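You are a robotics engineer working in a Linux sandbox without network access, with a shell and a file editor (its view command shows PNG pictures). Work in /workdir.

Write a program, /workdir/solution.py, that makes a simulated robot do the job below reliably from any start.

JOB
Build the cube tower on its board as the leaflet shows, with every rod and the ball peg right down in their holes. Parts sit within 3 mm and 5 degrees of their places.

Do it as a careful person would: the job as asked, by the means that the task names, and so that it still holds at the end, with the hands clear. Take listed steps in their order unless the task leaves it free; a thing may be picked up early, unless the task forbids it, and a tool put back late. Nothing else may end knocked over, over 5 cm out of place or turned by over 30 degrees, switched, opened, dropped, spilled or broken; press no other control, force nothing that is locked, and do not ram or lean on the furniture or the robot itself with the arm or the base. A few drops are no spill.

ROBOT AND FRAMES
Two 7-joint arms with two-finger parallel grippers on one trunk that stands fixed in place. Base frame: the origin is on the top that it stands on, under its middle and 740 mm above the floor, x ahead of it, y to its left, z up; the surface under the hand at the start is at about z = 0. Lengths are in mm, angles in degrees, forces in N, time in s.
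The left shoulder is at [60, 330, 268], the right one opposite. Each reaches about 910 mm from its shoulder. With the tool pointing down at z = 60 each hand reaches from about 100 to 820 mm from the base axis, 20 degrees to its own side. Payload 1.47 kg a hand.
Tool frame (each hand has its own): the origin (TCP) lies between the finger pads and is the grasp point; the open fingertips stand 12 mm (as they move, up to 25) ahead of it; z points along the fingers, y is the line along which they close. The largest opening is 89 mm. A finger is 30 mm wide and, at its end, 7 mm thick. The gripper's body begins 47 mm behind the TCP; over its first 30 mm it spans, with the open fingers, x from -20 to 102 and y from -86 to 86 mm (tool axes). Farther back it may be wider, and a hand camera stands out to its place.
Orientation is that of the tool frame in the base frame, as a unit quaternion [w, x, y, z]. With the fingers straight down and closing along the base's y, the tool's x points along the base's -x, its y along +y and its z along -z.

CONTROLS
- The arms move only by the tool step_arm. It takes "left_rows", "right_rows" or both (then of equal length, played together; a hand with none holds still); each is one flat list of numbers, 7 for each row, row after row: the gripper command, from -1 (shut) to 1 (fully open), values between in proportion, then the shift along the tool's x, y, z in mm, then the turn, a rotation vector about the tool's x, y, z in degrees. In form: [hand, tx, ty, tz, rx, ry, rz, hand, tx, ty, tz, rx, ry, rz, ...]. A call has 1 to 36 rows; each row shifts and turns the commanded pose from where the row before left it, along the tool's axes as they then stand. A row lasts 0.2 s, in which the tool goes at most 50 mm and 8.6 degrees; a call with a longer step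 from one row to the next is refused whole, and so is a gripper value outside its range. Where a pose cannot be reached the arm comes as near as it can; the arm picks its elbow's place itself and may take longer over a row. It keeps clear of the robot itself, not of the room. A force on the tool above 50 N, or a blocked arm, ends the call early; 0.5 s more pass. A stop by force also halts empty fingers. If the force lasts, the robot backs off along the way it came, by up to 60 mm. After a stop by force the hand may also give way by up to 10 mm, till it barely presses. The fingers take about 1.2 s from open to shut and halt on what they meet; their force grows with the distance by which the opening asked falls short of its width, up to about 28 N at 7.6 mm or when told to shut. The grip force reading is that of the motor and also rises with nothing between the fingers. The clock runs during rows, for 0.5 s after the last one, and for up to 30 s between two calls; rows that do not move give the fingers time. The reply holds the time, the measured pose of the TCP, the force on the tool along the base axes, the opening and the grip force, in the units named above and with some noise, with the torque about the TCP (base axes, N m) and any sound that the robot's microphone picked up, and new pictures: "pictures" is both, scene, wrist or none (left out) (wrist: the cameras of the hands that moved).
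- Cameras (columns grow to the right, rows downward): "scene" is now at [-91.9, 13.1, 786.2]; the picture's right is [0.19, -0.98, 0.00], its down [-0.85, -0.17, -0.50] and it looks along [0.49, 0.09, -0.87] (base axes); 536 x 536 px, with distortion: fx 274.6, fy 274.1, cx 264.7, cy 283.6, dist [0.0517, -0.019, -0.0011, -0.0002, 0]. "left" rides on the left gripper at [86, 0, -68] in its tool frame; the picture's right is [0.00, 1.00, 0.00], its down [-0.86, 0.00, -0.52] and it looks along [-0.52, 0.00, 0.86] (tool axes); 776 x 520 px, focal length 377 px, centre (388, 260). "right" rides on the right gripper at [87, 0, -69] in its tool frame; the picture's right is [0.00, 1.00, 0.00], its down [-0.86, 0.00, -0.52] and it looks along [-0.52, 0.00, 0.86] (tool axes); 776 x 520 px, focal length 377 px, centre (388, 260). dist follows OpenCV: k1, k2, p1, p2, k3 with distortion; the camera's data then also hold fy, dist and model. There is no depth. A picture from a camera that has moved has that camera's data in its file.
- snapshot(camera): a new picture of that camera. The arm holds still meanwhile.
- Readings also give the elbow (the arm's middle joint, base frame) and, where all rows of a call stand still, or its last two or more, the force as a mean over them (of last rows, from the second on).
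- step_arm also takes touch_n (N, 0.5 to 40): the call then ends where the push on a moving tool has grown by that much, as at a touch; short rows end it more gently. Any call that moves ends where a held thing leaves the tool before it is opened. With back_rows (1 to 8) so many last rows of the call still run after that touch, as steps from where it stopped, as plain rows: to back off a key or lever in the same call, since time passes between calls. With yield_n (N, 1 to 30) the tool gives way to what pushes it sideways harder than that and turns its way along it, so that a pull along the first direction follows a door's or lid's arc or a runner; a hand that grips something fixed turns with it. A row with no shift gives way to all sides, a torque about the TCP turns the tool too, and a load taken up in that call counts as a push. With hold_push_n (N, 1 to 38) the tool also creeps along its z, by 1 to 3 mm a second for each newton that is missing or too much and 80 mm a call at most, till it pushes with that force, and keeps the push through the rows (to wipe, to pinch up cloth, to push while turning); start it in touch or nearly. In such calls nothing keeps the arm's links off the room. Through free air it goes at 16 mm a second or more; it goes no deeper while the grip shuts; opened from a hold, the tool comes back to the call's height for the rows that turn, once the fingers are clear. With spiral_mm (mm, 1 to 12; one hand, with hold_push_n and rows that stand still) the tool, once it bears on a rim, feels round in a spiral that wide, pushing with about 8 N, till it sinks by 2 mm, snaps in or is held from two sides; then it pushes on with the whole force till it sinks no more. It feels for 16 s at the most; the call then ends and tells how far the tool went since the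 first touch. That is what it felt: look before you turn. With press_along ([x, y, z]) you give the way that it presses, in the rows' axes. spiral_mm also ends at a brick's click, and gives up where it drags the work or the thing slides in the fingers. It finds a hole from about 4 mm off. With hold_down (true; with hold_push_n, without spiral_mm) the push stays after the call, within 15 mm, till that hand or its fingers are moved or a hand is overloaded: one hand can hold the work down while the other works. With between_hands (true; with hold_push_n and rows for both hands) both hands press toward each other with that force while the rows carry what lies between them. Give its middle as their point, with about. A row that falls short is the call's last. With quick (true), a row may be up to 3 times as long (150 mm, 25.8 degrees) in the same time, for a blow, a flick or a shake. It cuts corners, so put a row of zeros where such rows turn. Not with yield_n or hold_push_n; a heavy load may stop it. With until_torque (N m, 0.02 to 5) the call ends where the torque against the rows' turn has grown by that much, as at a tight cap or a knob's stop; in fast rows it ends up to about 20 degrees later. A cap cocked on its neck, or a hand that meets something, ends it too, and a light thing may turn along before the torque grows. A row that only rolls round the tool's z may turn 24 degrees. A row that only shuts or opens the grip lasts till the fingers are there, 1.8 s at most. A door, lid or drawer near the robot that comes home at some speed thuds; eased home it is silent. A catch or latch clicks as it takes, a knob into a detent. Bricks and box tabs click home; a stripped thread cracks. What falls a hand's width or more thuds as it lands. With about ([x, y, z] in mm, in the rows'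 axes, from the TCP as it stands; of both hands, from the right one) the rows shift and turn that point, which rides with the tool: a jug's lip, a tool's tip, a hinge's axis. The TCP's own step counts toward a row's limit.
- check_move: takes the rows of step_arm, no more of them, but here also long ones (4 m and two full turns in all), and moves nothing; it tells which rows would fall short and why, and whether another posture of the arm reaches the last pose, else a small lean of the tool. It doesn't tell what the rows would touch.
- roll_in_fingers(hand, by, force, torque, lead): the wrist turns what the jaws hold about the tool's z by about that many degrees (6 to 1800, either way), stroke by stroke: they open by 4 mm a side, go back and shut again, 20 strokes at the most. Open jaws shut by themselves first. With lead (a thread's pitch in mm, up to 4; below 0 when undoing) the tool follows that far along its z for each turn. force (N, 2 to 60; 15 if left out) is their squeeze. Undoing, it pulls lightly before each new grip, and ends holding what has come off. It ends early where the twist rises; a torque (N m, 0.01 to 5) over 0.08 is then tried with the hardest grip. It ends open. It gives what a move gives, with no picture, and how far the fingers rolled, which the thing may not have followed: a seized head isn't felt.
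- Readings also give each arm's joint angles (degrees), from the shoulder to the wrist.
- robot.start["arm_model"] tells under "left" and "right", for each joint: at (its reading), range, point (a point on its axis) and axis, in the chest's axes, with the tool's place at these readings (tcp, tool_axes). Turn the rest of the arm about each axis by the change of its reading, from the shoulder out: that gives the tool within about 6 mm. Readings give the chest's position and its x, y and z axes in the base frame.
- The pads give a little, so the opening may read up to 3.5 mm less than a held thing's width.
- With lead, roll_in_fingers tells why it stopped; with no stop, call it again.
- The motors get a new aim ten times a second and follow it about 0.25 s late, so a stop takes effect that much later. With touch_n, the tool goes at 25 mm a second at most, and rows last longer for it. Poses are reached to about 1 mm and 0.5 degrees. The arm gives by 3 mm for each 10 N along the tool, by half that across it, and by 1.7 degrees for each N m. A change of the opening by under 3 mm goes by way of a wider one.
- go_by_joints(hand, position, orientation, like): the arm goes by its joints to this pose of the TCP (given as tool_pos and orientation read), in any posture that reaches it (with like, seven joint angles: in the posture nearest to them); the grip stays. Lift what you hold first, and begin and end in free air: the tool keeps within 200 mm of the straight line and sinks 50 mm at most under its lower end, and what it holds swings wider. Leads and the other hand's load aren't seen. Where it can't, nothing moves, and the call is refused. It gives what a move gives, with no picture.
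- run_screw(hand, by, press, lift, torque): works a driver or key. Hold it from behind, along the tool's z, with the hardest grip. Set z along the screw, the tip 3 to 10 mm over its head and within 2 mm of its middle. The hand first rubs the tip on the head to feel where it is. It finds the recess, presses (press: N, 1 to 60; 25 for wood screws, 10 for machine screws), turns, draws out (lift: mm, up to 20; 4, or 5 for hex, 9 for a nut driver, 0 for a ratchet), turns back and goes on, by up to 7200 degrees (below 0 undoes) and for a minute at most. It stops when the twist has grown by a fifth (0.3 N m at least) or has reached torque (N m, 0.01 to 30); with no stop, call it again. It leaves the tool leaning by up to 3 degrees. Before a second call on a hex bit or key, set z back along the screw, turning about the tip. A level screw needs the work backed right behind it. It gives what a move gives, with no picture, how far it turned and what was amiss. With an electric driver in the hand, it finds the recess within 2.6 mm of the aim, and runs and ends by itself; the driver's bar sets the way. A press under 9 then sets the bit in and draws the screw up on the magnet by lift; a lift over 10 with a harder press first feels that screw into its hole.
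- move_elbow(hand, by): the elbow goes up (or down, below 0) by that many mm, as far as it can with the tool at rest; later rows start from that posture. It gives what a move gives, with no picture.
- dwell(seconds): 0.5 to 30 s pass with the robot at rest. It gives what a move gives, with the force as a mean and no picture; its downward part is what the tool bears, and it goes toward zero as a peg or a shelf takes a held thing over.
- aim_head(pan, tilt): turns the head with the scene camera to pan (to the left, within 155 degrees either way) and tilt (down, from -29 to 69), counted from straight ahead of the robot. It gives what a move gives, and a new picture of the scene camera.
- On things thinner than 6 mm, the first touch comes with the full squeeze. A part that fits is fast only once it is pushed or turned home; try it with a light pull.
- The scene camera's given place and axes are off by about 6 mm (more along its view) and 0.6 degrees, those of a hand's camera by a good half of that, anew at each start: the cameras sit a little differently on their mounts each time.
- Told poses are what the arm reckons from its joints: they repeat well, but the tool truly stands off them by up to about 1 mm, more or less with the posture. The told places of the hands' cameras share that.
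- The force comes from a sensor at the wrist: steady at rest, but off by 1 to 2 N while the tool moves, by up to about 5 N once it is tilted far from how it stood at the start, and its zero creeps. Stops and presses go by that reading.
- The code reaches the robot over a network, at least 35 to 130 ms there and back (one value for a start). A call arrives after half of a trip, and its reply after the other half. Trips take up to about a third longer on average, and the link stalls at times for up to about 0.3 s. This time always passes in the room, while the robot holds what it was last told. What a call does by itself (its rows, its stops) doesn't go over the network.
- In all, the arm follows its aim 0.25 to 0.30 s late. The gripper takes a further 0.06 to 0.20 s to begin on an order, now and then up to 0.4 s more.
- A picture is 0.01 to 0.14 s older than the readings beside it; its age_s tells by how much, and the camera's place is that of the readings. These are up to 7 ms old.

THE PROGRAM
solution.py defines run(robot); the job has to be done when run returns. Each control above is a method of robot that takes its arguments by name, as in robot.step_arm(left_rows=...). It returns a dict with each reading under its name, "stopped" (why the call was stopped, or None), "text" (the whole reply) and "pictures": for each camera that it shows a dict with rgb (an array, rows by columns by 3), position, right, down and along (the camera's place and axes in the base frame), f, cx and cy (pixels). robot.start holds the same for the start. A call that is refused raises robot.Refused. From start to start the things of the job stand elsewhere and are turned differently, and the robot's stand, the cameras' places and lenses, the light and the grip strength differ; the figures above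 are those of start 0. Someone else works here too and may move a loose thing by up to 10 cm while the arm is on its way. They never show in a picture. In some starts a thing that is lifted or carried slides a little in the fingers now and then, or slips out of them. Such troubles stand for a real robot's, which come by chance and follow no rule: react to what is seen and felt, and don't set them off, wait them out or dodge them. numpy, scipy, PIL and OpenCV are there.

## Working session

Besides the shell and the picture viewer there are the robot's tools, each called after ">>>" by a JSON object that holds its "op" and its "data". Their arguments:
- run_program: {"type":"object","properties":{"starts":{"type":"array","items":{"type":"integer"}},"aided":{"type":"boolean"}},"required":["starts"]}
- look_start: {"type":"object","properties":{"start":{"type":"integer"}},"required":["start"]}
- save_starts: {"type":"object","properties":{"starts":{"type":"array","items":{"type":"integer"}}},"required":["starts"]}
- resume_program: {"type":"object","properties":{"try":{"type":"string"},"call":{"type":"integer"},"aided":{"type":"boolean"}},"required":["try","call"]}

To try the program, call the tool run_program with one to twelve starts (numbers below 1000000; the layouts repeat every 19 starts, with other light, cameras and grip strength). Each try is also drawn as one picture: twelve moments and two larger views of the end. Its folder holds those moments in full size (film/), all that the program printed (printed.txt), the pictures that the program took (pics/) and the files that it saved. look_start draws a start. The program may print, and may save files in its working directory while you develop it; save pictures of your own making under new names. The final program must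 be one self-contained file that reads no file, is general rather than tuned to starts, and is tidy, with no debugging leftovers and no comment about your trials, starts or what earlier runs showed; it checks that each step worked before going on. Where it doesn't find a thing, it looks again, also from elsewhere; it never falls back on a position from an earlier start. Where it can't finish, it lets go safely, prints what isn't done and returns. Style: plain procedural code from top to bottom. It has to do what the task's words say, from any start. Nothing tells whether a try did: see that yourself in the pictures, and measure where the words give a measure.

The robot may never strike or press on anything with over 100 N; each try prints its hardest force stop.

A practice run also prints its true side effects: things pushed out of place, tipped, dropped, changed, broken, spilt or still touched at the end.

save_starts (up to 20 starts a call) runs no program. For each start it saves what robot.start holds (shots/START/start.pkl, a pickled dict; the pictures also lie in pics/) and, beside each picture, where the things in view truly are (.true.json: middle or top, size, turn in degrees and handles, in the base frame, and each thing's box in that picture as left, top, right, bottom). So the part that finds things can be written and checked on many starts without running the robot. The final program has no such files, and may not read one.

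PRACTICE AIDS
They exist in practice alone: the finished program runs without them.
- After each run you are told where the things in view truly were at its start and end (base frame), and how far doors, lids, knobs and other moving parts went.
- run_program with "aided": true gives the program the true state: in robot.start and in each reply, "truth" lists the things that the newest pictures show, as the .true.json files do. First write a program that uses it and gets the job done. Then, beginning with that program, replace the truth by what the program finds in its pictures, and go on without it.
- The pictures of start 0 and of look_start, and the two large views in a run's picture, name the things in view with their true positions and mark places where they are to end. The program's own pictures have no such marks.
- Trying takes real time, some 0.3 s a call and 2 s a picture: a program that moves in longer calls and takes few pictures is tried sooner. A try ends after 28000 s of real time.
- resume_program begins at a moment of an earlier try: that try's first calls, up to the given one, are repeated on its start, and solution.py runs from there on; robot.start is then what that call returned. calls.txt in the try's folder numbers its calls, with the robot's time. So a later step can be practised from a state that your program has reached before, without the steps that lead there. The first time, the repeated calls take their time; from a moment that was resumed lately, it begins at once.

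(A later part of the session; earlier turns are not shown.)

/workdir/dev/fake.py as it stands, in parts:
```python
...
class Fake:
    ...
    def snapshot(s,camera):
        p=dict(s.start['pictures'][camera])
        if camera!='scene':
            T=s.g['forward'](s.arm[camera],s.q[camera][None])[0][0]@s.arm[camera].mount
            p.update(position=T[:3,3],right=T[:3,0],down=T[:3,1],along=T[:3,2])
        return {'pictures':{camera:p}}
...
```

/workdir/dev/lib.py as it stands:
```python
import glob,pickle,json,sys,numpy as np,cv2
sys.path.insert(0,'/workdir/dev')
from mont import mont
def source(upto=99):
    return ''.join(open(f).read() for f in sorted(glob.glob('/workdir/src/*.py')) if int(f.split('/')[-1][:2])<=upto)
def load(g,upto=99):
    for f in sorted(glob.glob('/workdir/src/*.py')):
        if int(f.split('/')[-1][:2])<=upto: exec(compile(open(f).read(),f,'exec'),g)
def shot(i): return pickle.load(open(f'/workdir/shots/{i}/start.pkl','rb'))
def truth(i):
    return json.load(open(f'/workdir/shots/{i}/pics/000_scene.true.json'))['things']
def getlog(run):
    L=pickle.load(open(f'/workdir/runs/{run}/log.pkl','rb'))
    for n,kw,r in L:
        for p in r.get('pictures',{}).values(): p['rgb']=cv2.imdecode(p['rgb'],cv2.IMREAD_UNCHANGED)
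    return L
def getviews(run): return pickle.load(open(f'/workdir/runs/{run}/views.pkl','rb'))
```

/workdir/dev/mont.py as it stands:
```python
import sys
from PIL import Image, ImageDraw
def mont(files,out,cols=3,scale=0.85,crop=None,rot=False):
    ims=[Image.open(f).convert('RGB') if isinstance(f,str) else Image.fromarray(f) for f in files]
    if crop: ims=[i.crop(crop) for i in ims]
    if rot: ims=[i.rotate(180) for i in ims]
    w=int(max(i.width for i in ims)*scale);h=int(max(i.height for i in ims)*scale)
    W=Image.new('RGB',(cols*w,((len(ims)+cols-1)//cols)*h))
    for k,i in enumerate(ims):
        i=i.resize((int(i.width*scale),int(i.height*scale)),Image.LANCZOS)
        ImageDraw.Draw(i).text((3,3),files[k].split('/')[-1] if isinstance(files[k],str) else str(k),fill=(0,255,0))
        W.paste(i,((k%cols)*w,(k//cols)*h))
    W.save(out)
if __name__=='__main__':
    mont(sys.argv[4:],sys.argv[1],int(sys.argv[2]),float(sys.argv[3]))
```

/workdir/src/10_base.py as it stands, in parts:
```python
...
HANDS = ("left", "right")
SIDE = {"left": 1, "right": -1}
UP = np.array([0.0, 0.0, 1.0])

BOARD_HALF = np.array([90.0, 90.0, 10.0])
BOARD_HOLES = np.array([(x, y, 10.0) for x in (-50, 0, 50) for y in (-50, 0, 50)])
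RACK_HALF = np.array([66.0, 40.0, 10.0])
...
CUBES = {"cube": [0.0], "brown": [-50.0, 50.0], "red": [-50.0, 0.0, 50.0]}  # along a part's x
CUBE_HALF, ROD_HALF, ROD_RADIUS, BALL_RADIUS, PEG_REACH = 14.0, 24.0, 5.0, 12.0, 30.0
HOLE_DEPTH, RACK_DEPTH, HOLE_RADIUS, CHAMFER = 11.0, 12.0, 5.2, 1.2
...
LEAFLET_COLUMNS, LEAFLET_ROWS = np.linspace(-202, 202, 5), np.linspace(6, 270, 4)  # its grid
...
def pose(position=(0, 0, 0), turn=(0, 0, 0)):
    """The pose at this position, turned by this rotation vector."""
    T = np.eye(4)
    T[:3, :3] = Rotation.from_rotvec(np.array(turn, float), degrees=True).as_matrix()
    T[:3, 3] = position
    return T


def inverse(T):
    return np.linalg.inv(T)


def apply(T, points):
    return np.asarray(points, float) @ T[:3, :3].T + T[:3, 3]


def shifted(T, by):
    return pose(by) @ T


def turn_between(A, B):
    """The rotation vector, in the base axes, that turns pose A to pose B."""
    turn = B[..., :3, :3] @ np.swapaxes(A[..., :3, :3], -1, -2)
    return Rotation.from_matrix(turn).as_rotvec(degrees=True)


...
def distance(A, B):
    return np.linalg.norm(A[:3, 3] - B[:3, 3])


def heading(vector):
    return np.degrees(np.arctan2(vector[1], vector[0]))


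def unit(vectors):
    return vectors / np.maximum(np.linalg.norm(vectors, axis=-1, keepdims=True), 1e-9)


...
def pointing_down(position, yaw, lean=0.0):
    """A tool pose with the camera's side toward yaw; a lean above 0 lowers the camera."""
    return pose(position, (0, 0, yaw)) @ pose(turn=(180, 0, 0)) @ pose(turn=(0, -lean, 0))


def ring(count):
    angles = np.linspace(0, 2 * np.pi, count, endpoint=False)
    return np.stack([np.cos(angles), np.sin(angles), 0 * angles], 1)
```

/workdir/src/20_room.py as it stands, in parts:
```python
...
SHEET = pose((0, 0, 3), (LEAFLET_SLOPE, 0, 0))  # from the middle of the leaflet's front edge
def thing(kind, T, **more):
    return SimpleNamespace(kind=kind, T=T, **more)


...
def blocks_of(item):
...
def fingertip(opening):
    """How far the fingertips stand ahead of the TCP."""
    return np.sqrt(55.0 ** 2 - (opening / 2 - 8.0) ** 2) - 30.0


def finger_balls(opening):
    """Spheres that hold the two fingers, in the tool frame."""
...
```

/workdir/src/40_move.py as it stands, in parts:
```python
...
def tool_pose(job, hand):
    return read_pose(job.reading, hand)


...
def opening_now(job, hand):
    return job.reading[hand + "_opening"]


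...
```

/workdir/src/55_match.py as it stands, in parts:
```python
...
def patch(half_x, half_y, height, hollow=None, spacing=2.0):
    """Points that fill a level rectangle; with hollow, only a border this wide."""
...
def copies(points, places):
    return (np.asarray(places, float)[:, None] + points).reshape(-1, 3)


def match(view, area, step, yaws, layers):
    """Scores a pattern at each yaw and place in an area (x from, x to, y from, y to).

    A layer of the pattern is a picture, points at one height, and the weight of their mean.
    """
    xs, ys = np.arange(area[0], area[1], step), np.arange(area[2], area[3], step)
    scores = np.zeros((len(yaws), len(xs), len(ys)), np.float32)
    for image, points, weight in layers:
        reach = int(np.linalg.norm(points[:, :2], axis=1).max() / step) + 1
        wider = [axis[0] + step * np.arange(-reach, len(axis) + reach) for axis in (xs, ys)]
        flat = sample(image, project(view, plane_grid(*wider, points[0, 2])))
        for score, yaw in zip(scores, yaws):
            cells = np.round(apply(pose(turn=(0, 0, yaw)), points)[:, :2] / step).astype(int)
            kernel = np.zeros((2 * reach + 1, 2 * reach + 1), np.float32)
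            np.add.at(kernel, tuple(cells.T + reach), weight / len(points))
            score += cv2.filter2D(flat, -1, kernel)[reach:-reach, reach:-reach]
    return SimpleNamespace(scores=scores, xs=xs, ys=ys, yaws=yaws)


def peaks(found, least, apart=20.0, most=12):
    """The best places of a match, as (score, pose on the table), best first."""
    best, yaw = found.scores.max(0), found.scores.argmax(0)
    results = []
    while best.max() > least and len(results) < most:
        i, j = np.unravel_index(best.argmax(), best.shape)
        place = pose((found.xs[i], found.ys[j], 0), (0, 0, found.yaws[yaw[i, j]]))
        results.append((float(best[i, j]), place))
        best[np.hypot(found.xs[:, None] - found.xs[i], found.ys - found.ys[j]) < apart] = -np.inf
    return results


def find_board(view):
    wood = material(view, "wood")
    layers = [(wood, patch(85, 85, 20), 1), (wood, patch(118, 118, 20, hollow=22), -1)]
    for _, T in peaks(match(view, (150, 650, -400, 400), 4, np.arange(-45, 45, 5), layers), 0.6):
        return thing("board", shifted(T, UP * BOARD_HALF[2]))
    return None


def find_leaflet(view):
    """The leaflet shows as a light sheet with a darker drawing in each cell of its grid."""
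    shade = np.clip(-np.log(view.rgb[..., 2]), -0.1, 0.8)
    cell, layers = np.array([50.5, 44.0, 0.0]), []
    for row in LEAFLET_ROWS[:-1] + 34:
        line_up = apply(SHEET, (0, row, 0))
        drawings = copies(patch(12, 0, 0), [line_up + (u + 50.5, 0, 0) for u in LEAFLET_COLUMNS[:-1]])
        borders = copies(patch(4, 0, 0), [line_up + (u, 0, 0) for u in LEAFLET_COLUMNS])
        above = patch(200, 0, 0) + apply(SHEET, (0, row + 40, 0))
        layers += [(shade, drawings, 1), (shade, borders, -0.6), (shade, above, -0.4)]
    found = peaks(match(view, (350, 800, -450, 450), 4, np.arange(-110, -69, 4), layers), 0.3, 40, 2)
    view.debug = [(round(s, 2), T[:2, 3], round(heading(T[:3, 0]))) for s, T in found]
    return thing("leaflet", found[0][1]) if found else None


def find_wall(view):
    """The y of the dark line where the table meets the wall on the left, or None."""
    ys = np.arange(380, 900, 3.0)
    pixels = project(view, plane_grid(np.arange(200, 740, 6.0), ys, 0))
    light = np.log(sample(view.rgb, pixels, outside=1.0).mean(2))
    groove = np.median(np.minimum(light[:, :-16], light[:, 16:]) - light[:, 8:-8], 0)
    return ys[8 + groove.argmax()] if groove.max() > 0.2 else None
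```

View /workdir/v/a.png

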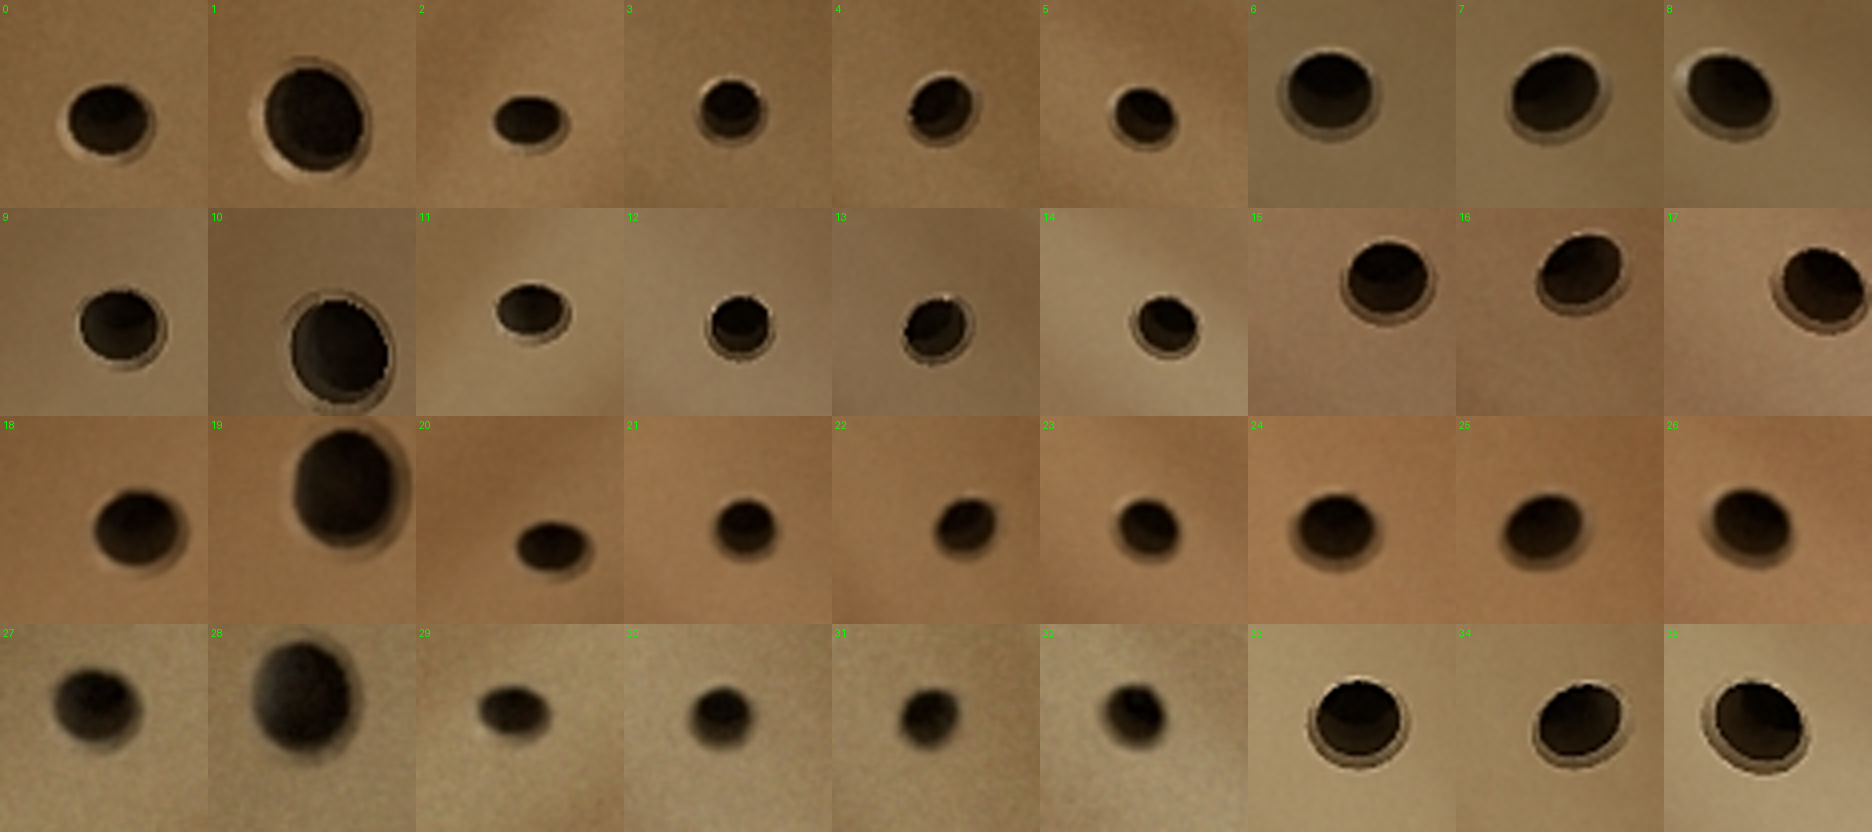

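```bash
cd /workdir; cat > src/50_view.py <<'E'
# ---------------------------------------------------------------- pictures

def told_camera(picture):
    T = pose(picture["position"])
    axes = np.transpose([picture["right"], picture["down"], picture["along"]])
    T[:3, :3] = Rotation.from_matrix(axes).as_matrix()
    return T


def table_colour(rgb):
    """The colour of the table, as the common tone of the light, nearly grey pixels."""
    logs = np.log(rgb[::4, ::4].reshape(-1, 3) + 6.0)
    grey = logs[(np.abs(logs[:, 0] - logs[:, 1]) < 0.25) & (logs[:, 1] - logs[:, 2] < 0.3)]
    grey = grey if len(grey) > 100 else logs
    return np.exp(np.median(grey[grey[:, 1] >= np.percentile(grey[:, 1], 40)], 0))


def new_view(picture, fix=np.eye(4), tool=None, opening=None):
    """A picture with its camera, its colours relative to the table's, and the fingers' cover."""
    rgb = cv2.GaussianBlur(picture["rgb"].astype(np.float32), (0, 0), 0.6)
    view = SimpleNamespace(
        told=told_camera(picture), tool=tool, raw=picture, opening=opening,
        rgb=((rgb + 6) / table_colour(rgb)).astype(np.float32),
        focal=np.array([picture["f"], picture.get("fy", picture["f"])]),
        centre=np.array([picture["cx"], picture["cy"]]) - 0.5, lens=picture.get("dist"))
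    view.T = view.told @ fix
    view.clear = np.ones(rgb.shape[:2], np.float32)
    if tool is not None:
        for fingers in finger_balls(opening).reshape(-1, 2, 4).transpose(1, 0, 2):
            levels = np.unique(fingers[:, 2])
            for low, high in zip(levels, levels[1:]):
                balls = fingers[(fingers[:, 2] >= low) & (fingers[:, 2] <= high)]
                corners = balls[:, None, :3] + balls[:, None, 3:] * CORNERS
                cover(view.clear, project(view, apply(tool, corners.reshape(-1, 3))), 0)
    return view


def cover(mask, pixels, value):
    """Paints the convex hull of these pixels."""
    hull = cv2.convexHull(np.clip(pixels, -4000, 4000).astype(np.float32))
    cv2.fillConvexPoly(mask, np.int32(hull * 8), value, shift=3)


def project(view, points):
    local = (np.asarray(points, float) - view.T[:3, 3]) @ view.T[:3, :3]
    flat = local[..., :2] / np.maximum(local[..., 2:], 1.0)
    if view.lens is not None:
        k1, k2, p1, p2, k3 = view.lens
        x, y = flat[..., 0], flat[..., 1]
        r = np.minimum(x * x + y * y, 2.5)
        gain = 1 + r * (k1 + r * (k2 + r * k3))
        flat = np.stack([x * gain + 2 * p1 * x * y + p2 * (r + 2 * x * x),
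                         y * gain + 2 * p2 * x * y + p1 * (r + 2 * y * y)], -1)
    return flat * view.focal + view.centre


def on_plane(view, pixels, height):
    """Where the rays through these pixels of a hand camera meet the plane at this height."""
    flat = (np.asarray(pixels, float) - view.centre) / view.focal
    rays = np.concatenate([flat, np.ones_like(flat[..., :1])], -1) @ view.T[:3, :3].T
    return view.T[:3, 3] + rays * (height - view.T[2, 3]) / np.minimum(rays[..., 2:], -0.05)


def sample(image, pixels, outside=0.0):
    """The image's values at these pixels (any shape by 2)."""
    flat = np.asarray(pixels, np.float32).reshape(-1, 2)
    padded = np.zeros((len(flat) // 1024 + 1, 1024, 2), np.float32)
    padded.reshape(-1, 2)[:len(flat)] = np.clip(flat, -9999, 9999)
    values = cv2.remap(image, padded, None, cv2.INTER_LINEAR, borderValue=[outside] * 3)
    depth = image.shape[2:]
    return values.reshape(-1, *depth)[:len(flat)].reshape(pixels.shape[:-1] + depth)


def plane_grid(xs, ys, height):
    return np.stack(np.meshgrid(xs, ys, [height], indexing="ij"), -1)[:, :, 0]


def above(values, level, width):
    """A soft test: 0 well below level, 1 well above."""
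    return np.clip((values - level) / width + 0.5, 0, 1)


def looks(view, name):
    """How much each pixel looks like wood, red, brown, yellow, a hole or a line: from 0 to 1."""
    if not hasattr(view, "looks"):
        logs = np.log(cv2.GaussianBlur(view.rgb, (0, 0), 0.7))
        warm, golden, light = logs[..., 0] - logs[..., 1], logs[..., 1] - logs[..., 2], logs[..., 1]
        red = above(warm - 0.5 * golden, 0.33, 0.1) * above(warm, 1.3 * golden, 0.1)
        brown = above(-light, 0.75, 0.2) * above(warm, 0.08, 0.06) * above(warm, golden - 0.05, 0.06)
        grey = view.rgb.mean(2)
        view.looks = {
            "wood": above(golden, 0.14, 0.08) * above(golden, warm, 0.1) * above(-golden, -0.75, 0.1),
            "yellow": above(golden, 0.75, 0.15) * above(light, -1.3, 0.2),
            "red": red, "brown": brown * (1 - red), "hole": above(-light, 1.0, 0.5),
            "line": above(cv2.morphologyEx(grey, cv2.MORPH_BLACKHAT, np.ones((5, 5))), 0.06, 0.08)}
    return view.looks["brown" if name == "cube" else name]


def hand_view(job, hand):
    """The newest picture of a hand's camera; takes one unless the last move brought it."""
    arm = job.arm[hand]
    reply = job.reading if hand in job.reading["pictures"] else job.robot.snapshot(camera=hand)
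    return new_view(reply["pictures"][hand], arm.camera_fix, tool_pose(job, hand),
                    opening_now(job, hand))


def viewpoint(job, hand, point, reach, yaw, lean):
    """The tool pose that has point at this distance, in the free upper part of the picture."""
    T = pointing_down((0, 0, 0), yaw, lean)
    return shifted(T, np.asarray(point) - apply(T @ job.arm[hand].mount, (0, -0.2 * reach, reach)))


E
cat > src/52_edges.py <<'E'
# ---------------------------------------------------------------- fitting shapes to edges

def tube_edges(start, end, radius, eye, spacing=3.0):
    """The two outlines of a round bar, as points and directions."""
    start, end = np.array(start, float), np.array(end, float)
    points = np.linspace(start, end, max(2, int(np.linalg.norm(end - start) / spacing) + 1))
    along = np.tile(unit(end - start), (len(points), 1))
    out = radius * unit(np.cross(along, eye - points))
    return [(points + out, along), (points - out, along)]


def round_edge(middle, axis, radius, count=16):
    first = unit(np.cross(axis, (0.6, 0.7, 0.2)))
    out = ring(count)[:, :2] @ [first, np.cross(axis, first)]
    return [(middle + radius * out, np.cross(axis, out))]


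def box_edges(middle, half, eye, rounding=1.0, spacing=4.0):
    """The edges of a box with rounded corners that face the eye."""
    edges, axes, half = [], np.eye(3), np.array(half, float)
    for k, a, b in product(range(3), (-1, 1), (-1, 1)):
        faces = a * axes[k - 1], b * axes[k - 2]
        corner = middle + (faces[0] + faces[1]) * (half - rounding)
        facing = [face @ (eye - corner) > rounding for face in faces]
        if any(facing):
            ends = corner + np.outer((-1, 1), axes[k]) * (half[k] - 3)
            sides = tube_edges(*ends, rounding, eye, spacing)
            points, along = max(sides, key=lambda side: (side[0][0] - ends[0]) @ sum(faces))
            if all(facing):
                points = np.linspace(*ends, len(points)) + 0.7 * rounding * sum(faces)
            edges.append((points, along))
    return edges


def hole_edges(mouths, eye):
    """The rims of holes, whose mouths lie on faces toward +z or -z, where they face the eye."""
    edges = []
    for mouth in mouths:
        axis = UP * np.sign(mouth[2])
        if unit(eye - mouth) @ axis > 0.45:
            edges += round_edge(mouth - CHAMFER * axis, axis, HOLE_RADIUS)
    return edges


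def outline(kind, eye):
    """The edges of a thing that face the eye, all in the thing's own frame."""
    if kind in CUBES:
        places = np.outer(CUBES[kind], (1, 0, 0))
        edges = hole_edges(copies(places, np.outer((-1, 1), UP * CUBE_HALF)), eye)
        for place in places:
            edges += box_edges(place, [CUBE_HALF] * 3, eye)
        for first, second in zip(places, places[1:]):
            edges += tube_edges(first + (17, 0, 0), second - (17, 0, 0), ROD_RADIUS, eye)
    elif kind == "rod":
        end = UP * np.sign(eye[2]) * ROD_HALF
        edges = tube_edges(UP * (2 - ROD_HALF), UP * (ROD_HALF - 2), ROD_RADIUS, eye)
        edges += round_edge(end, UP, ROD_RADIUS - CHAMFER)
        [(points, along)] = round_edge(-end * (1 - CHAMFER / ROD_HALF), UP, ROD_RADIUS - 0.3)
        facing = (points * (1, 1, 0)) @ (eye + end) > 0
        edges.append((points[facing], along[facing]))
    elif kind == "peg":
        share = BALL_RADIUS / np.linalg.norm(eye)
        edges = round_edge(eye * share ** 2, unit(eye), BALL_RADIUS * np.sqrt(1 - share ** 2), 36)
        edges += tube_edges(-13 * UP, UP * (2 - PEG_REACH), ROD_RADIUS, eye)
    elif kind == "board":
        edges = hole_edges(BOARD_HOLES, eye)
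    else:
        edges = box_edges(np.zeros(3), RACK_HALF, eye)
    return [np.vstack(column) for column in zip(*edges)]


def hidden(points, eye, blocks):
    """Which points lie behind one of these blocks."""
    behind = np.zeros(len(points), bool)
    for T, half, rounding, _ in blocks:
        start, way = (points - T[:3, 3]) @ T[:3, :3], (eye - points) @ T[:3, :3] + 1e-9
        size = np.maximum(half + rounding - 1.5, 0)
        cuts = np.array([(-size - start) / way, (size - start) / way])
        behind |= np.maximum(cuts.min(0).max(1), 0) < np.minimum(cuts.max(0).min(1), 1)
    return behind


def seek_edges(view, item, reach, blocks=()):
    """For the visible outline of a thing, the strongest edge within reach (mm) across it."""
    eye = view.T[:3, 3]
    points, along = outline(item.kind, apply(inverse(item.T), eye))
    placed = apply(item.T, points)
    free = ~hidden(placed, eye, blocks_of(item) + list(blocks))
    pixels = project(view, placed)
    shown = free & (sample(view.clear, pixels) > 0.99)
    points, pixels = points[shown], pixels[shown]
    tangents = unit(project(view, apply(item.T, points + along[shown])) - pixels)
    normals = tangents[:, ::-1] * (1, -1)
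    scale = view.focal[0] / max(distance(view.T, item.T), 60)
    width = max(reach * scale, 2.0)
    across = np.arange(-int(2 * width) - 3, int(2 * width) + 4) / 2
    grid = (pixels[:, None, None] + normals[:, None, None] * across[:, None, None]
            + tangents[:, None, None] * np.array([-1, 0, 1])[:, None])
    colours = sample(view.rgb, grid, outside=np.nan).mean(2) @ CONTRAST
    steps = np.nan_to_num(np.linalg.norm(colours[:, 4:] - colours[:, :-4], axis=2))
    steps *= sample(view.clear, grid[:, 2:-2, 1]) > 0.5
    before, here, after = steps[:, :-2], steps[:, 1:-1], steps[:, 2:]
    worth = np.sqrt(here) * (here >= before) * (here > after) / (1 + (across[3:-3] / width) ** 2)
    best = np.arange(len(points)), worth.argmax(1)
    curve = np.minimum(before[best] - 2 * here[best] + after[best], -1e-6)
    offset = across[3:-3][best[1]] + np.clip((before[best] - after[best]) / curve / 4, -0.3, 0.3)
    found = (worth[best] > 0) & (here[best] > 0.035)
    return SimpleNamespace(
        view=view, points=points[found], normals=normals[found], scale=scale, shown=len(points),
        pixels=(pixels + normals * offset[:, None])[found], share=shown.sum() / max(free.sum(), 1))


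def misses(edges, T):
    """How many pixels each found edge lies off the outline of the thing at T."""
    return ((project(edges.view, apply(T, edges.points)) - edges.pixels) * edges.normals).sum(1)


def forgiving(values, scale):
    """Residuals whose squares grow only slowly beyond scale."""
    return np.sign(values) * np.sqrt(np.log1p((values / scale) ** 2))


def refine(item, views, spread, reach=5.0, blocks=()):
    """A thing moved onto its edges; spread (3 shifts, 3 turns, own axes) is how far it may be off.

    The result also tells the share of its outline that is in view, and the share that fits.
    """
    start, spread = item.T, np.array(spread, float)
    change = np.zeros(6)

    def moved(values):
        return start @ pose(*np.reshape(values * spread, (2, 3)))

    item = thing(item.kind, start)
    for width in (reach, reach / 2, reach / 3, 1.0, 0.8):
        found = [seek_edges(view, item, width, blocks) for view in views]

        def residuals(values):
            return np.concatenate([values] + [forgiving(misses(edges, moved(values)),
                                                        max(0.6, width * edges.scale / 3))
                                              for edges in found])

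        change = least_squares(residuals, change, method="lm", xtol=1e-3, ftol=1e-3, diff_step=None).x
        item.T = moved(change)
    fitting = sum((np.abs(misses(edges, item.T)) < max(0.8, 0.45 * edges.scale)).sum() for edges in found)
    item.support = fitting / max(sum(edges.shown for edges in found), 12)
    item.share = max(edges.share for edges in found)
    return item


E
python3 - <<'E'
p='/workdir/src/10_base.py';s=open(p).read()
s=s.replace("UP = np.array([0.0, 0.0, 1.0])\n","""UP = np.array([0.0, 0.0, 1.0])
CORNERS = np.array(list(product((-1, 1), repeat=3)))
CONTRAST = np.array([[0.33, 0.33, 0.33], [1.5, -1.5, 0], [0, 1.5, -1.5]]).T  # light and two hues
""")
open(p,'w').write(s)
p='/workdir/src/55_match.py';s=open(p).read()
old=s[s.index("def match("):s.index("def peaks(")]
new='''def match(views, area, step, yaws, layers):
    """Scores a pattern at each yaw and place in an area (x from, x to, y from, y to).

    A layer of the pattern is a look, points at one height, and the weight of their mean.
    """
    xs, ys = np.arange(area[0], area[1], step), np.arange(area[2], area[3], step)
    scores = np.zeros((len(yaws), len(xs), len(ys)), np.float32)
    for name, points, weight in layers:
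        reach = int(np.linalg.norm(points[:, :2], axis=1).max() / step) + 1
        wider = [axis[0] + step * np.arange(-reach, len(axis) + reach) for axis in (xs, ys)]
        grid, total, count = plane_grid(*wider, points[0, 2]), 0, 1e-3
        for view in views:
            pixels = project(view, grid)
            trust = sample(view.clear, pixels) * unit(view.T[:3, 3] - grid)[..., 2] ** 4
            total, count = total + trust * sample(looks(view, name), pixels), count + trust
        flat = np.float32(total / count)
        for score, yaw in zip(scores, yaws):
            cells = np.round(apply(pose(turn=(0, 0, yaw)), points)[:, :2] / step).astype(int)
            kernel = np.zeros((2 * reach + 1, 2 * reach + 1), np.float32)
            np.add.at(kernel, tuple(cells.T + reach), weight / len(points))
            score += cv2.filter2D(flat, -1, kernel)[reach:-reach, reach:-reach]
    return SimpleNamespace(scores=scores, xs=xs, ys=ys, yaws=yaws)


def around(point, reach):
    return point[0] - reach, point[0] + reach, point[1] - reach, point[1] + reach


'''
s=s.replace(old,new)
old=s[s.index("def find_board("):s.index("def find_wall(")]
new='''def find_board(view):
    layers = [("wood", patch(85, 85, 20), 1), ("wood", patch(118, 118, 20, hollow=22), -1)]
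    for _, T in peaks(match([view], (150, 650, -400, 400), 4, np.arange(-45, 45, 5), layers), 0.6):
        return thing("board", shifted(T, UP * BOARD_HALF[2]))
    return None


def calibrate(board, views):
    """From pictures of the board's holes: the board, and how the camera sits on its mount."""
    holes = BOARD_HOLES + (0, 0, 9)
    layers = [("hole", copies(3 * ring(8), holes), 1), ("hole", copies(9 * ring(12), holes), -1)]
    yaws = heading(board.T[:3, 0]) + np.arange(-8, 8.1, 1)
    sightings = []
    for view in views:
        view.T = view.told
        for _, T in peaks(match([view], around(board.T[:2, 3], 40), 1, yaws, layers), 0.4, most=1):
            seen = refine(thing("board", shifted(T, UP * 10)), [view], [3, 3, 3, 1, 1, 1], 3)
            if seen.support > 0.6:
                sightings.append(seek_edges(view, seen, 1.0))
                start = shifted(T, UP * 10)
    if len(sightings) < 3:
        return None, None

    def parts(values):
        return pose(3.5 * values[:3], 0.4 * values[3:6]), start @ pose((*values[6:8], 0), (0, 0, values[8]))

    def residuals(values, scale):
        fix, T = parts(values)
        for edges in sightings:
            edges.view.T = edges.view.told @ fix
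        return np.concatenate([values[:6] * 4] + [forgiving(misses(edges, T), scale) for edges in sightings])

    values = np.zeros(9)
    for scale in (6.0, 1.0):
        values = least_squares(residuals, values, args=(scale,), method="lm").x
    residuals(values, 1.0)
    fix, T = parts(values)
    calibrate.debug = [np.std(misses(e, T)).round(2) for e in sightings]
    return thing("board", T), fix


def find_leaflet(views, board):
    """The leaflet, by the thin lines of its grid."""
    layers = [("line", patch(202, 0, 0) + apply(SHEET, (0, row, 0)), 0.125) for row in LEAFLET_ROWS]
    for row in np.linspace(20, 256, 8):
        layers.append(("line", apply(SHEET, [(u, row, 0) for u in LEAFLET_COLUMNS]), 0.0625))
    x, y = board.T[:2, 3]
    for view in views:
        view.looks["line"] = cv2.dilate(looks(view, "line"), np.ones((3, 3)))
    found = peaks(match(views, (x + 120, x + 400, y - 300, y + 300), 2.5,
                        np.arange(-105, -74.9, 1), layers), 0.3, 30, 2)
    find_leaflet.debug = [(round(s, 2), T[:2, 3].round(), round(heading(T[:3, 0]))) for s, T in found]
    return thing("leaflet", found[0][1]) if found else None


'''
s=s.replace(old,new)
s=s.replace('''    for view in views:
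        view.looks["line"] = cv2.dilate(looks(view, "line"), np.ones((3, 3)))
''','')
open(p,'w').write(s)
p='/workdir/src/50_view.py';s=open(p).read()
s=s.replace('''        grey = view.rgb.mean(2)
''','''        groove = cv2.morphologyEx(view.rgb.mean(2), cv2.MORPH_BLACKHAT, np.ones((5, 5)))
''').replace('''above(cv2.morphologyEx(grey, cv2.MORPH_BLACKHAT, np.ones((5, 5))), 0.06, 0.08)}''','''above(cv2.dilate(groove, np.ones((3, 3))), 0.06, 0.08)}''')
open(p,'w').write(s)
E
cd dev; cat >> lib.py <<'E'
import os
def surveys(): return sorted([d for d in os.listdir('/workdir/runs') if os.path.exists(f'/workdir/runs/{d}/views.pkl') and d!='005_start1'],key=lambda d:int(d.split('start')[1])%19)
def startno(run): return int(run.split('start')[1])
E
cat > t_cal.py <<'E'
from lib import *
import time
load(globals())
np.set_printoptions(suppress=True,linewidth=200)
C={}
for run in surveys():
    V=getviews(run);st=getlog(run)[0][2]
    b=find_board(new_view(st['pictures']['scene']))
    for hand in HANDS:
        t=time.time()
        vs=[new_view(raw,np.eye(4),tool,op) for tag,h,tool,op,raw in V if tag=='board' and h==hand]
        B,fix=calibrate(b,vs);C[run,hand]=(B.T,fix)
        print(run,hand[0],B.T[:2,3].round(2),round(heading(B.T[:3,0]),2),fix[:3,3].round(1),turn_between(np.eye(4),fix).round(2),np.array(calibrate.debug),round(time.time()-t,1))
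    t=time.time()
    vs=[new_view(raw,C[run,h][1],tool,op) for tag,h,tool,op,raw in V if tag=='leaflet']
    l=find_leaflet(vs,B);C[run,'leaflet']=l and l.T
    print('    ',find_leaflet.debug,round(time.time()-t,1),[(np.round(apply(pose(t['centre'],(0,0,t['yaw'])),(0,-96.5,0))[:2]),t['yaw']) for t in truth(startno(run)%19) if t['name']=='leaflet'])
pickle.dump(C,open('cal.pkl','wb'))
E
python3 t_cal.py
```

```text
005_start0 l [335.11  20.42] 0.38 [ 4.8 -1.2 -9.9] [-0.12 -0.06 -0.3 ] [0.29 0.56 0.55 0.48] 0.6
005_start0 r [335.02  19.88] 0.21 [ 2.9  0.7 -0.9] [-0.2  -0.02  0.08] [0.5  0.2  0.43 0.57] 0.6
     [(0.95, array([565.,  10.]), -92), (0.74, array([563., -93.]), -91)] 1.7 []
006_start20 l [333.97  19.79] -0.1 [0.3 0.6 3. ] [-0.14 -0.08 -0.13] [0.2  0.28 0.43 0.33] 0.6
006_start20 r [334.42  19.45] -0.08 [ 1.1  2.9 -0.9] [0.12 0.25 0.24] [0.3  0.39 0.2  0.36] 0.6
     [(0.94, array([569.,  42.]), -91), (0.75, array([567., -58.]), -91)] 1.7 []
006_start21 l [285.06 -80.03] 0.2 [-0.9 -1.4 -6.3] [-0.06 -0.07 -0.26] [0.29 0.31 0.57 0.6 ] 0.6
006_start21 r [285.31 -79.74] 0.71 [-3.8  3.  -5. ] [-0.41 -0.07  0.06] [0.33 0.24 0.3  0.49] 0.6
     [(0.95, array([520., -80.]), -90), (0.75, array([ 520., -182.]), -89)] 1.7 [(array([518., -80.]), -90.0)]
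006_start22 l [335.1  -80.06] 0.17 [ 0.9 -1.5 -0.4] [ 0.02  0.01 -0.16] [0.3  0.24 0.53 0.54] 0.5
006_start22 r [335.01 -79.52] -0.15 [-1.8 -1.1 -4.3] [0.08 0.08 0.11] [0.36 0.29 0.29 0.48] 0.6
     [(0.97, array([ 578., -117.]), -90), (0.74, array([ 578., -220.]), -90)] 1.7 []
006_start23 l [335.08 -79.86] 0.01 [-1.8  1.5 -1.7] [0.1  0.06 0.11] [0.3  0.3  0.5  0.33] 0.6
006_start23 r [335.22 -79.66] -0.03 [-0.2  1.3  2.3] [0.14 0.31 0.17] [0.34 0.31 0.36 0.43] 0.6
     [(0.92, array([580., -95.]), -91), (0.75, array([583.,   5.]), -90)] 1.8 []
005_start5 l [ 334.57 -130.9 ] -0.44 [ 2.1 -4.5 -1.2] [0.08 0.12 0.1 ] [0.34 0.29 0.62 0.56] 0.6
005_start5 r [ 335.28 -129.23] 0.45 [-1.5 -2.3  6.4] [ 0.05 -0.08  0.02] [0.42 0.24 0.43 0.55] 0.6
     [(0.89, array([ 535., -177.]), -89), (0.77, array([533., -74.]), -89)] 1.8 []
006_start25 l [ 284.11 -130.5 ] -0.26 [-6.3  1.5 -2.5] [-0.04 -0.31 -0.05] [0.25 0.38 0.46 0.31] 0.6
006_start25 r [ 283.81 -131.42] 0.21 [ 0.3  1.2 -6.1] [0.29 0.12 0.21] [0.32 0.27 0.29 0.49] 0.6
     [(0.85, array([ 499., -139.]), -90), (0.68, array([499., -36.]), -90)] 1.8 []
006_start26 l [334.31 -30.86] -0.03 [-1.5 -2.2  9.7] [-0.07 -0.16 -0.  ] [0.35 0.5  0.45 0.53] 0.6
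006_start26 r [334.38 -30.77] 0.06 [2.6 0.7 0.9] [ 0.31  0.   -0.1 ] [0.35 0.48 0.4  0.46] 0.6
     [(0.89, array([587., -73.]), -90), (0.73, array([ 587., -176.]), -90)] 1.8 [(array([586., -72.]), -90.0)]
006_start27 l [334.78  19.48] -0.15 [1.8 2.3 1.2] [ 0.02  0.03 -0.1 ] [0.27 0.6  0.48 0.36] 0.6
006_start27 r [335.01  19.63] 0.1 [0.1 0.9 5.5] [ 0.08 -0.01  0.07] [0.44 0.23 0.31 0.68] 0.6
     [(0.83, array([558.,  -8.]), -91), (0.69, array([560.,  95.]), -92)] 1.9 [(array([555.,  -7.]), -91.0)]
006_start28 l [334.74 -79.54] -0.15 [-1.4  2.3 -7.4] [-0.11 -0.29 -0.25] [0.25 0.45 0.41 0.45] 0.6
006_start28 r [334.94 -80.79] -0.24 [-1.7 -1.6 -4.9] [-0.22 -0.15 -0.11] [0.38 0.32 0.35 0.36] 0.6
     [(0.86, array([570., -26.]), -89), (0.7, array([ 572., -128.]), -89)] 1.8 []
005_start15 l [ 285.04 -129.36] 0.39 [-0.6 -1.5  2.1] [0.1  0.04 0.02] [0.2  0.3  0.33 0.26] 0.6
005_start15 r [ 285.37 -130.02] 0.09 [3.4 0.7 6.1] [ 0.1  -0.04 -0.28] [0.33 0.36 0.32 0.45] 0.6
     [(0.96, array([ 510., -155.]), -92), (0.75, array([515., -53.]), -93)] 1.8 [(array([ 509., -154.]), -93.0)]
```

```bash
cd /workdir/dev; cat > t_fing.py <<'E'
from lib import *
load(globals())
np.set_printoptions(suppress=True,linewidth=200)
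C=pickle.load(open('cal.pkl','rb'))
ims=[];R=[]
for run in surveys():
    V=getviews(run)
    for hand in HANDS:
        acc=[]
        for tag,h,tool,op,raw in V:
            if h!=hand: continue
            v=new_view(raw,C[run,hand][1],tool,op)
            g=plane_grid(np.arange(30,-30,-.2),np.arange(-70,70,.2),fingertip(89))
            acc.append(sample(v.rgb,project(v,apply(tool,g))).mean(2))
        m=np.median(acc,0);ims.append(m)
        # tip edge (x) and inner faces (y)
        def cross(p):
            d=np.abs(np.gradient(cv2.GaussianBlur(p[None],(0,0),1.5)[0]));return d.argmax()*.2
        xl=30-cross(m[:150,int((70-49)/.2):int((70-46)/.2)].mean(1));xr=30-cross(m[:150,int((70+46)/.2):int((70+49)/.2)].mean(1))
        yl=-55+cross(m[150:200,75:175].mean(0));yr=35+cross(m[150:200,525:625].mean(0))
        R.append((xl,xr,yl,yr))
R=np.array(R);print(R.round(1).T);print(R.mean(0),R.std(0),((R[:,2]+R[:,3])/2).std(),((R[:,0]+R[:,1])/2).std())
mont([np.uint8(np.clip(i*200,0,255)) for i in ims[:4]],'../v/a.png',2,1)
E
python3 t_fing.py
```

```text
[[ 14.   14.4  14.   13.8  14.6  14.   14.4  14.6  14.8  15.2  14.8  15.   15.2  13.   14.   14.2  15.4  14.4  14.4  13.4  14.2  14.6]
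 [ 14.2  14.6  14.   14.   15.   15.2  14.8  14.2  15.   15.2  14.2  15.4  14.2  13.8  14.6  14.4  15.   14.8  13.8  13.6  14.8  14.8]
 [-44.8 -44.6 -44.  -44.8 -44.2 -44.2 -44.6 -44.8 -44.6 -44.6 -45.2 -44.2 -44.8 -44.8 -44.6 -44.4 -45.  -44.2 -44.4 -44.8 -44.4 -44.4]
 [ 44.4  44.6  45.2  44.6  44.8  44.4  44.6  44.6  44.4  44.4  44.2  45.   45.   45.4  45.8  45.4  44.6  45.4  44.6  44.2  45.2  44.8]]
[ 14.38181818  14.52727273 -44.56363636  44.8       ] [0.56859985 0.50288424 0.29317301 0.43064434] 0.3054599566620257 0.4774242183818501Traceback (most recent call last):
  File "/workdir/dev/t_fing.py", line 23, in <module>
    mont([np.uint8(np.clip(i*200,0,255)) for i in ims[:4]],'../v/a.png',2,1)
    ~~~~^^^^^^^^^^^^^^^^^^^^^^^^^^^^^^^^^^^^^^^^^^^^^^^^^^^^^^^^^^^^^^^^^^^^
  File "/workdir/dev/mont.py", line 11, in mont
    ImageDraw.Draw(i).text((3,3),files[k].split('/')[-1] if isinstance(files[k],str) else str(k),fill=(0,255,0))
    ~~~~~~~~~~~~~~~~~~~~~~^^^^^^^^^^^^^^^^^^^^^^^^^^^^^^^^^^^^^^^^^^^^^^^^^^^^^^^^^^^^^^^^^^^^^^^^^^^^^^^^^^^^^^
    ink = getink(fill)
    ink, fill_ink = self._getink(fill)
                    ~~~~~~~~~~~~^^^^^^
    result_ink = self.draw.draw_ink(ink)
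TypeError: color must be int or single-element tuple
```

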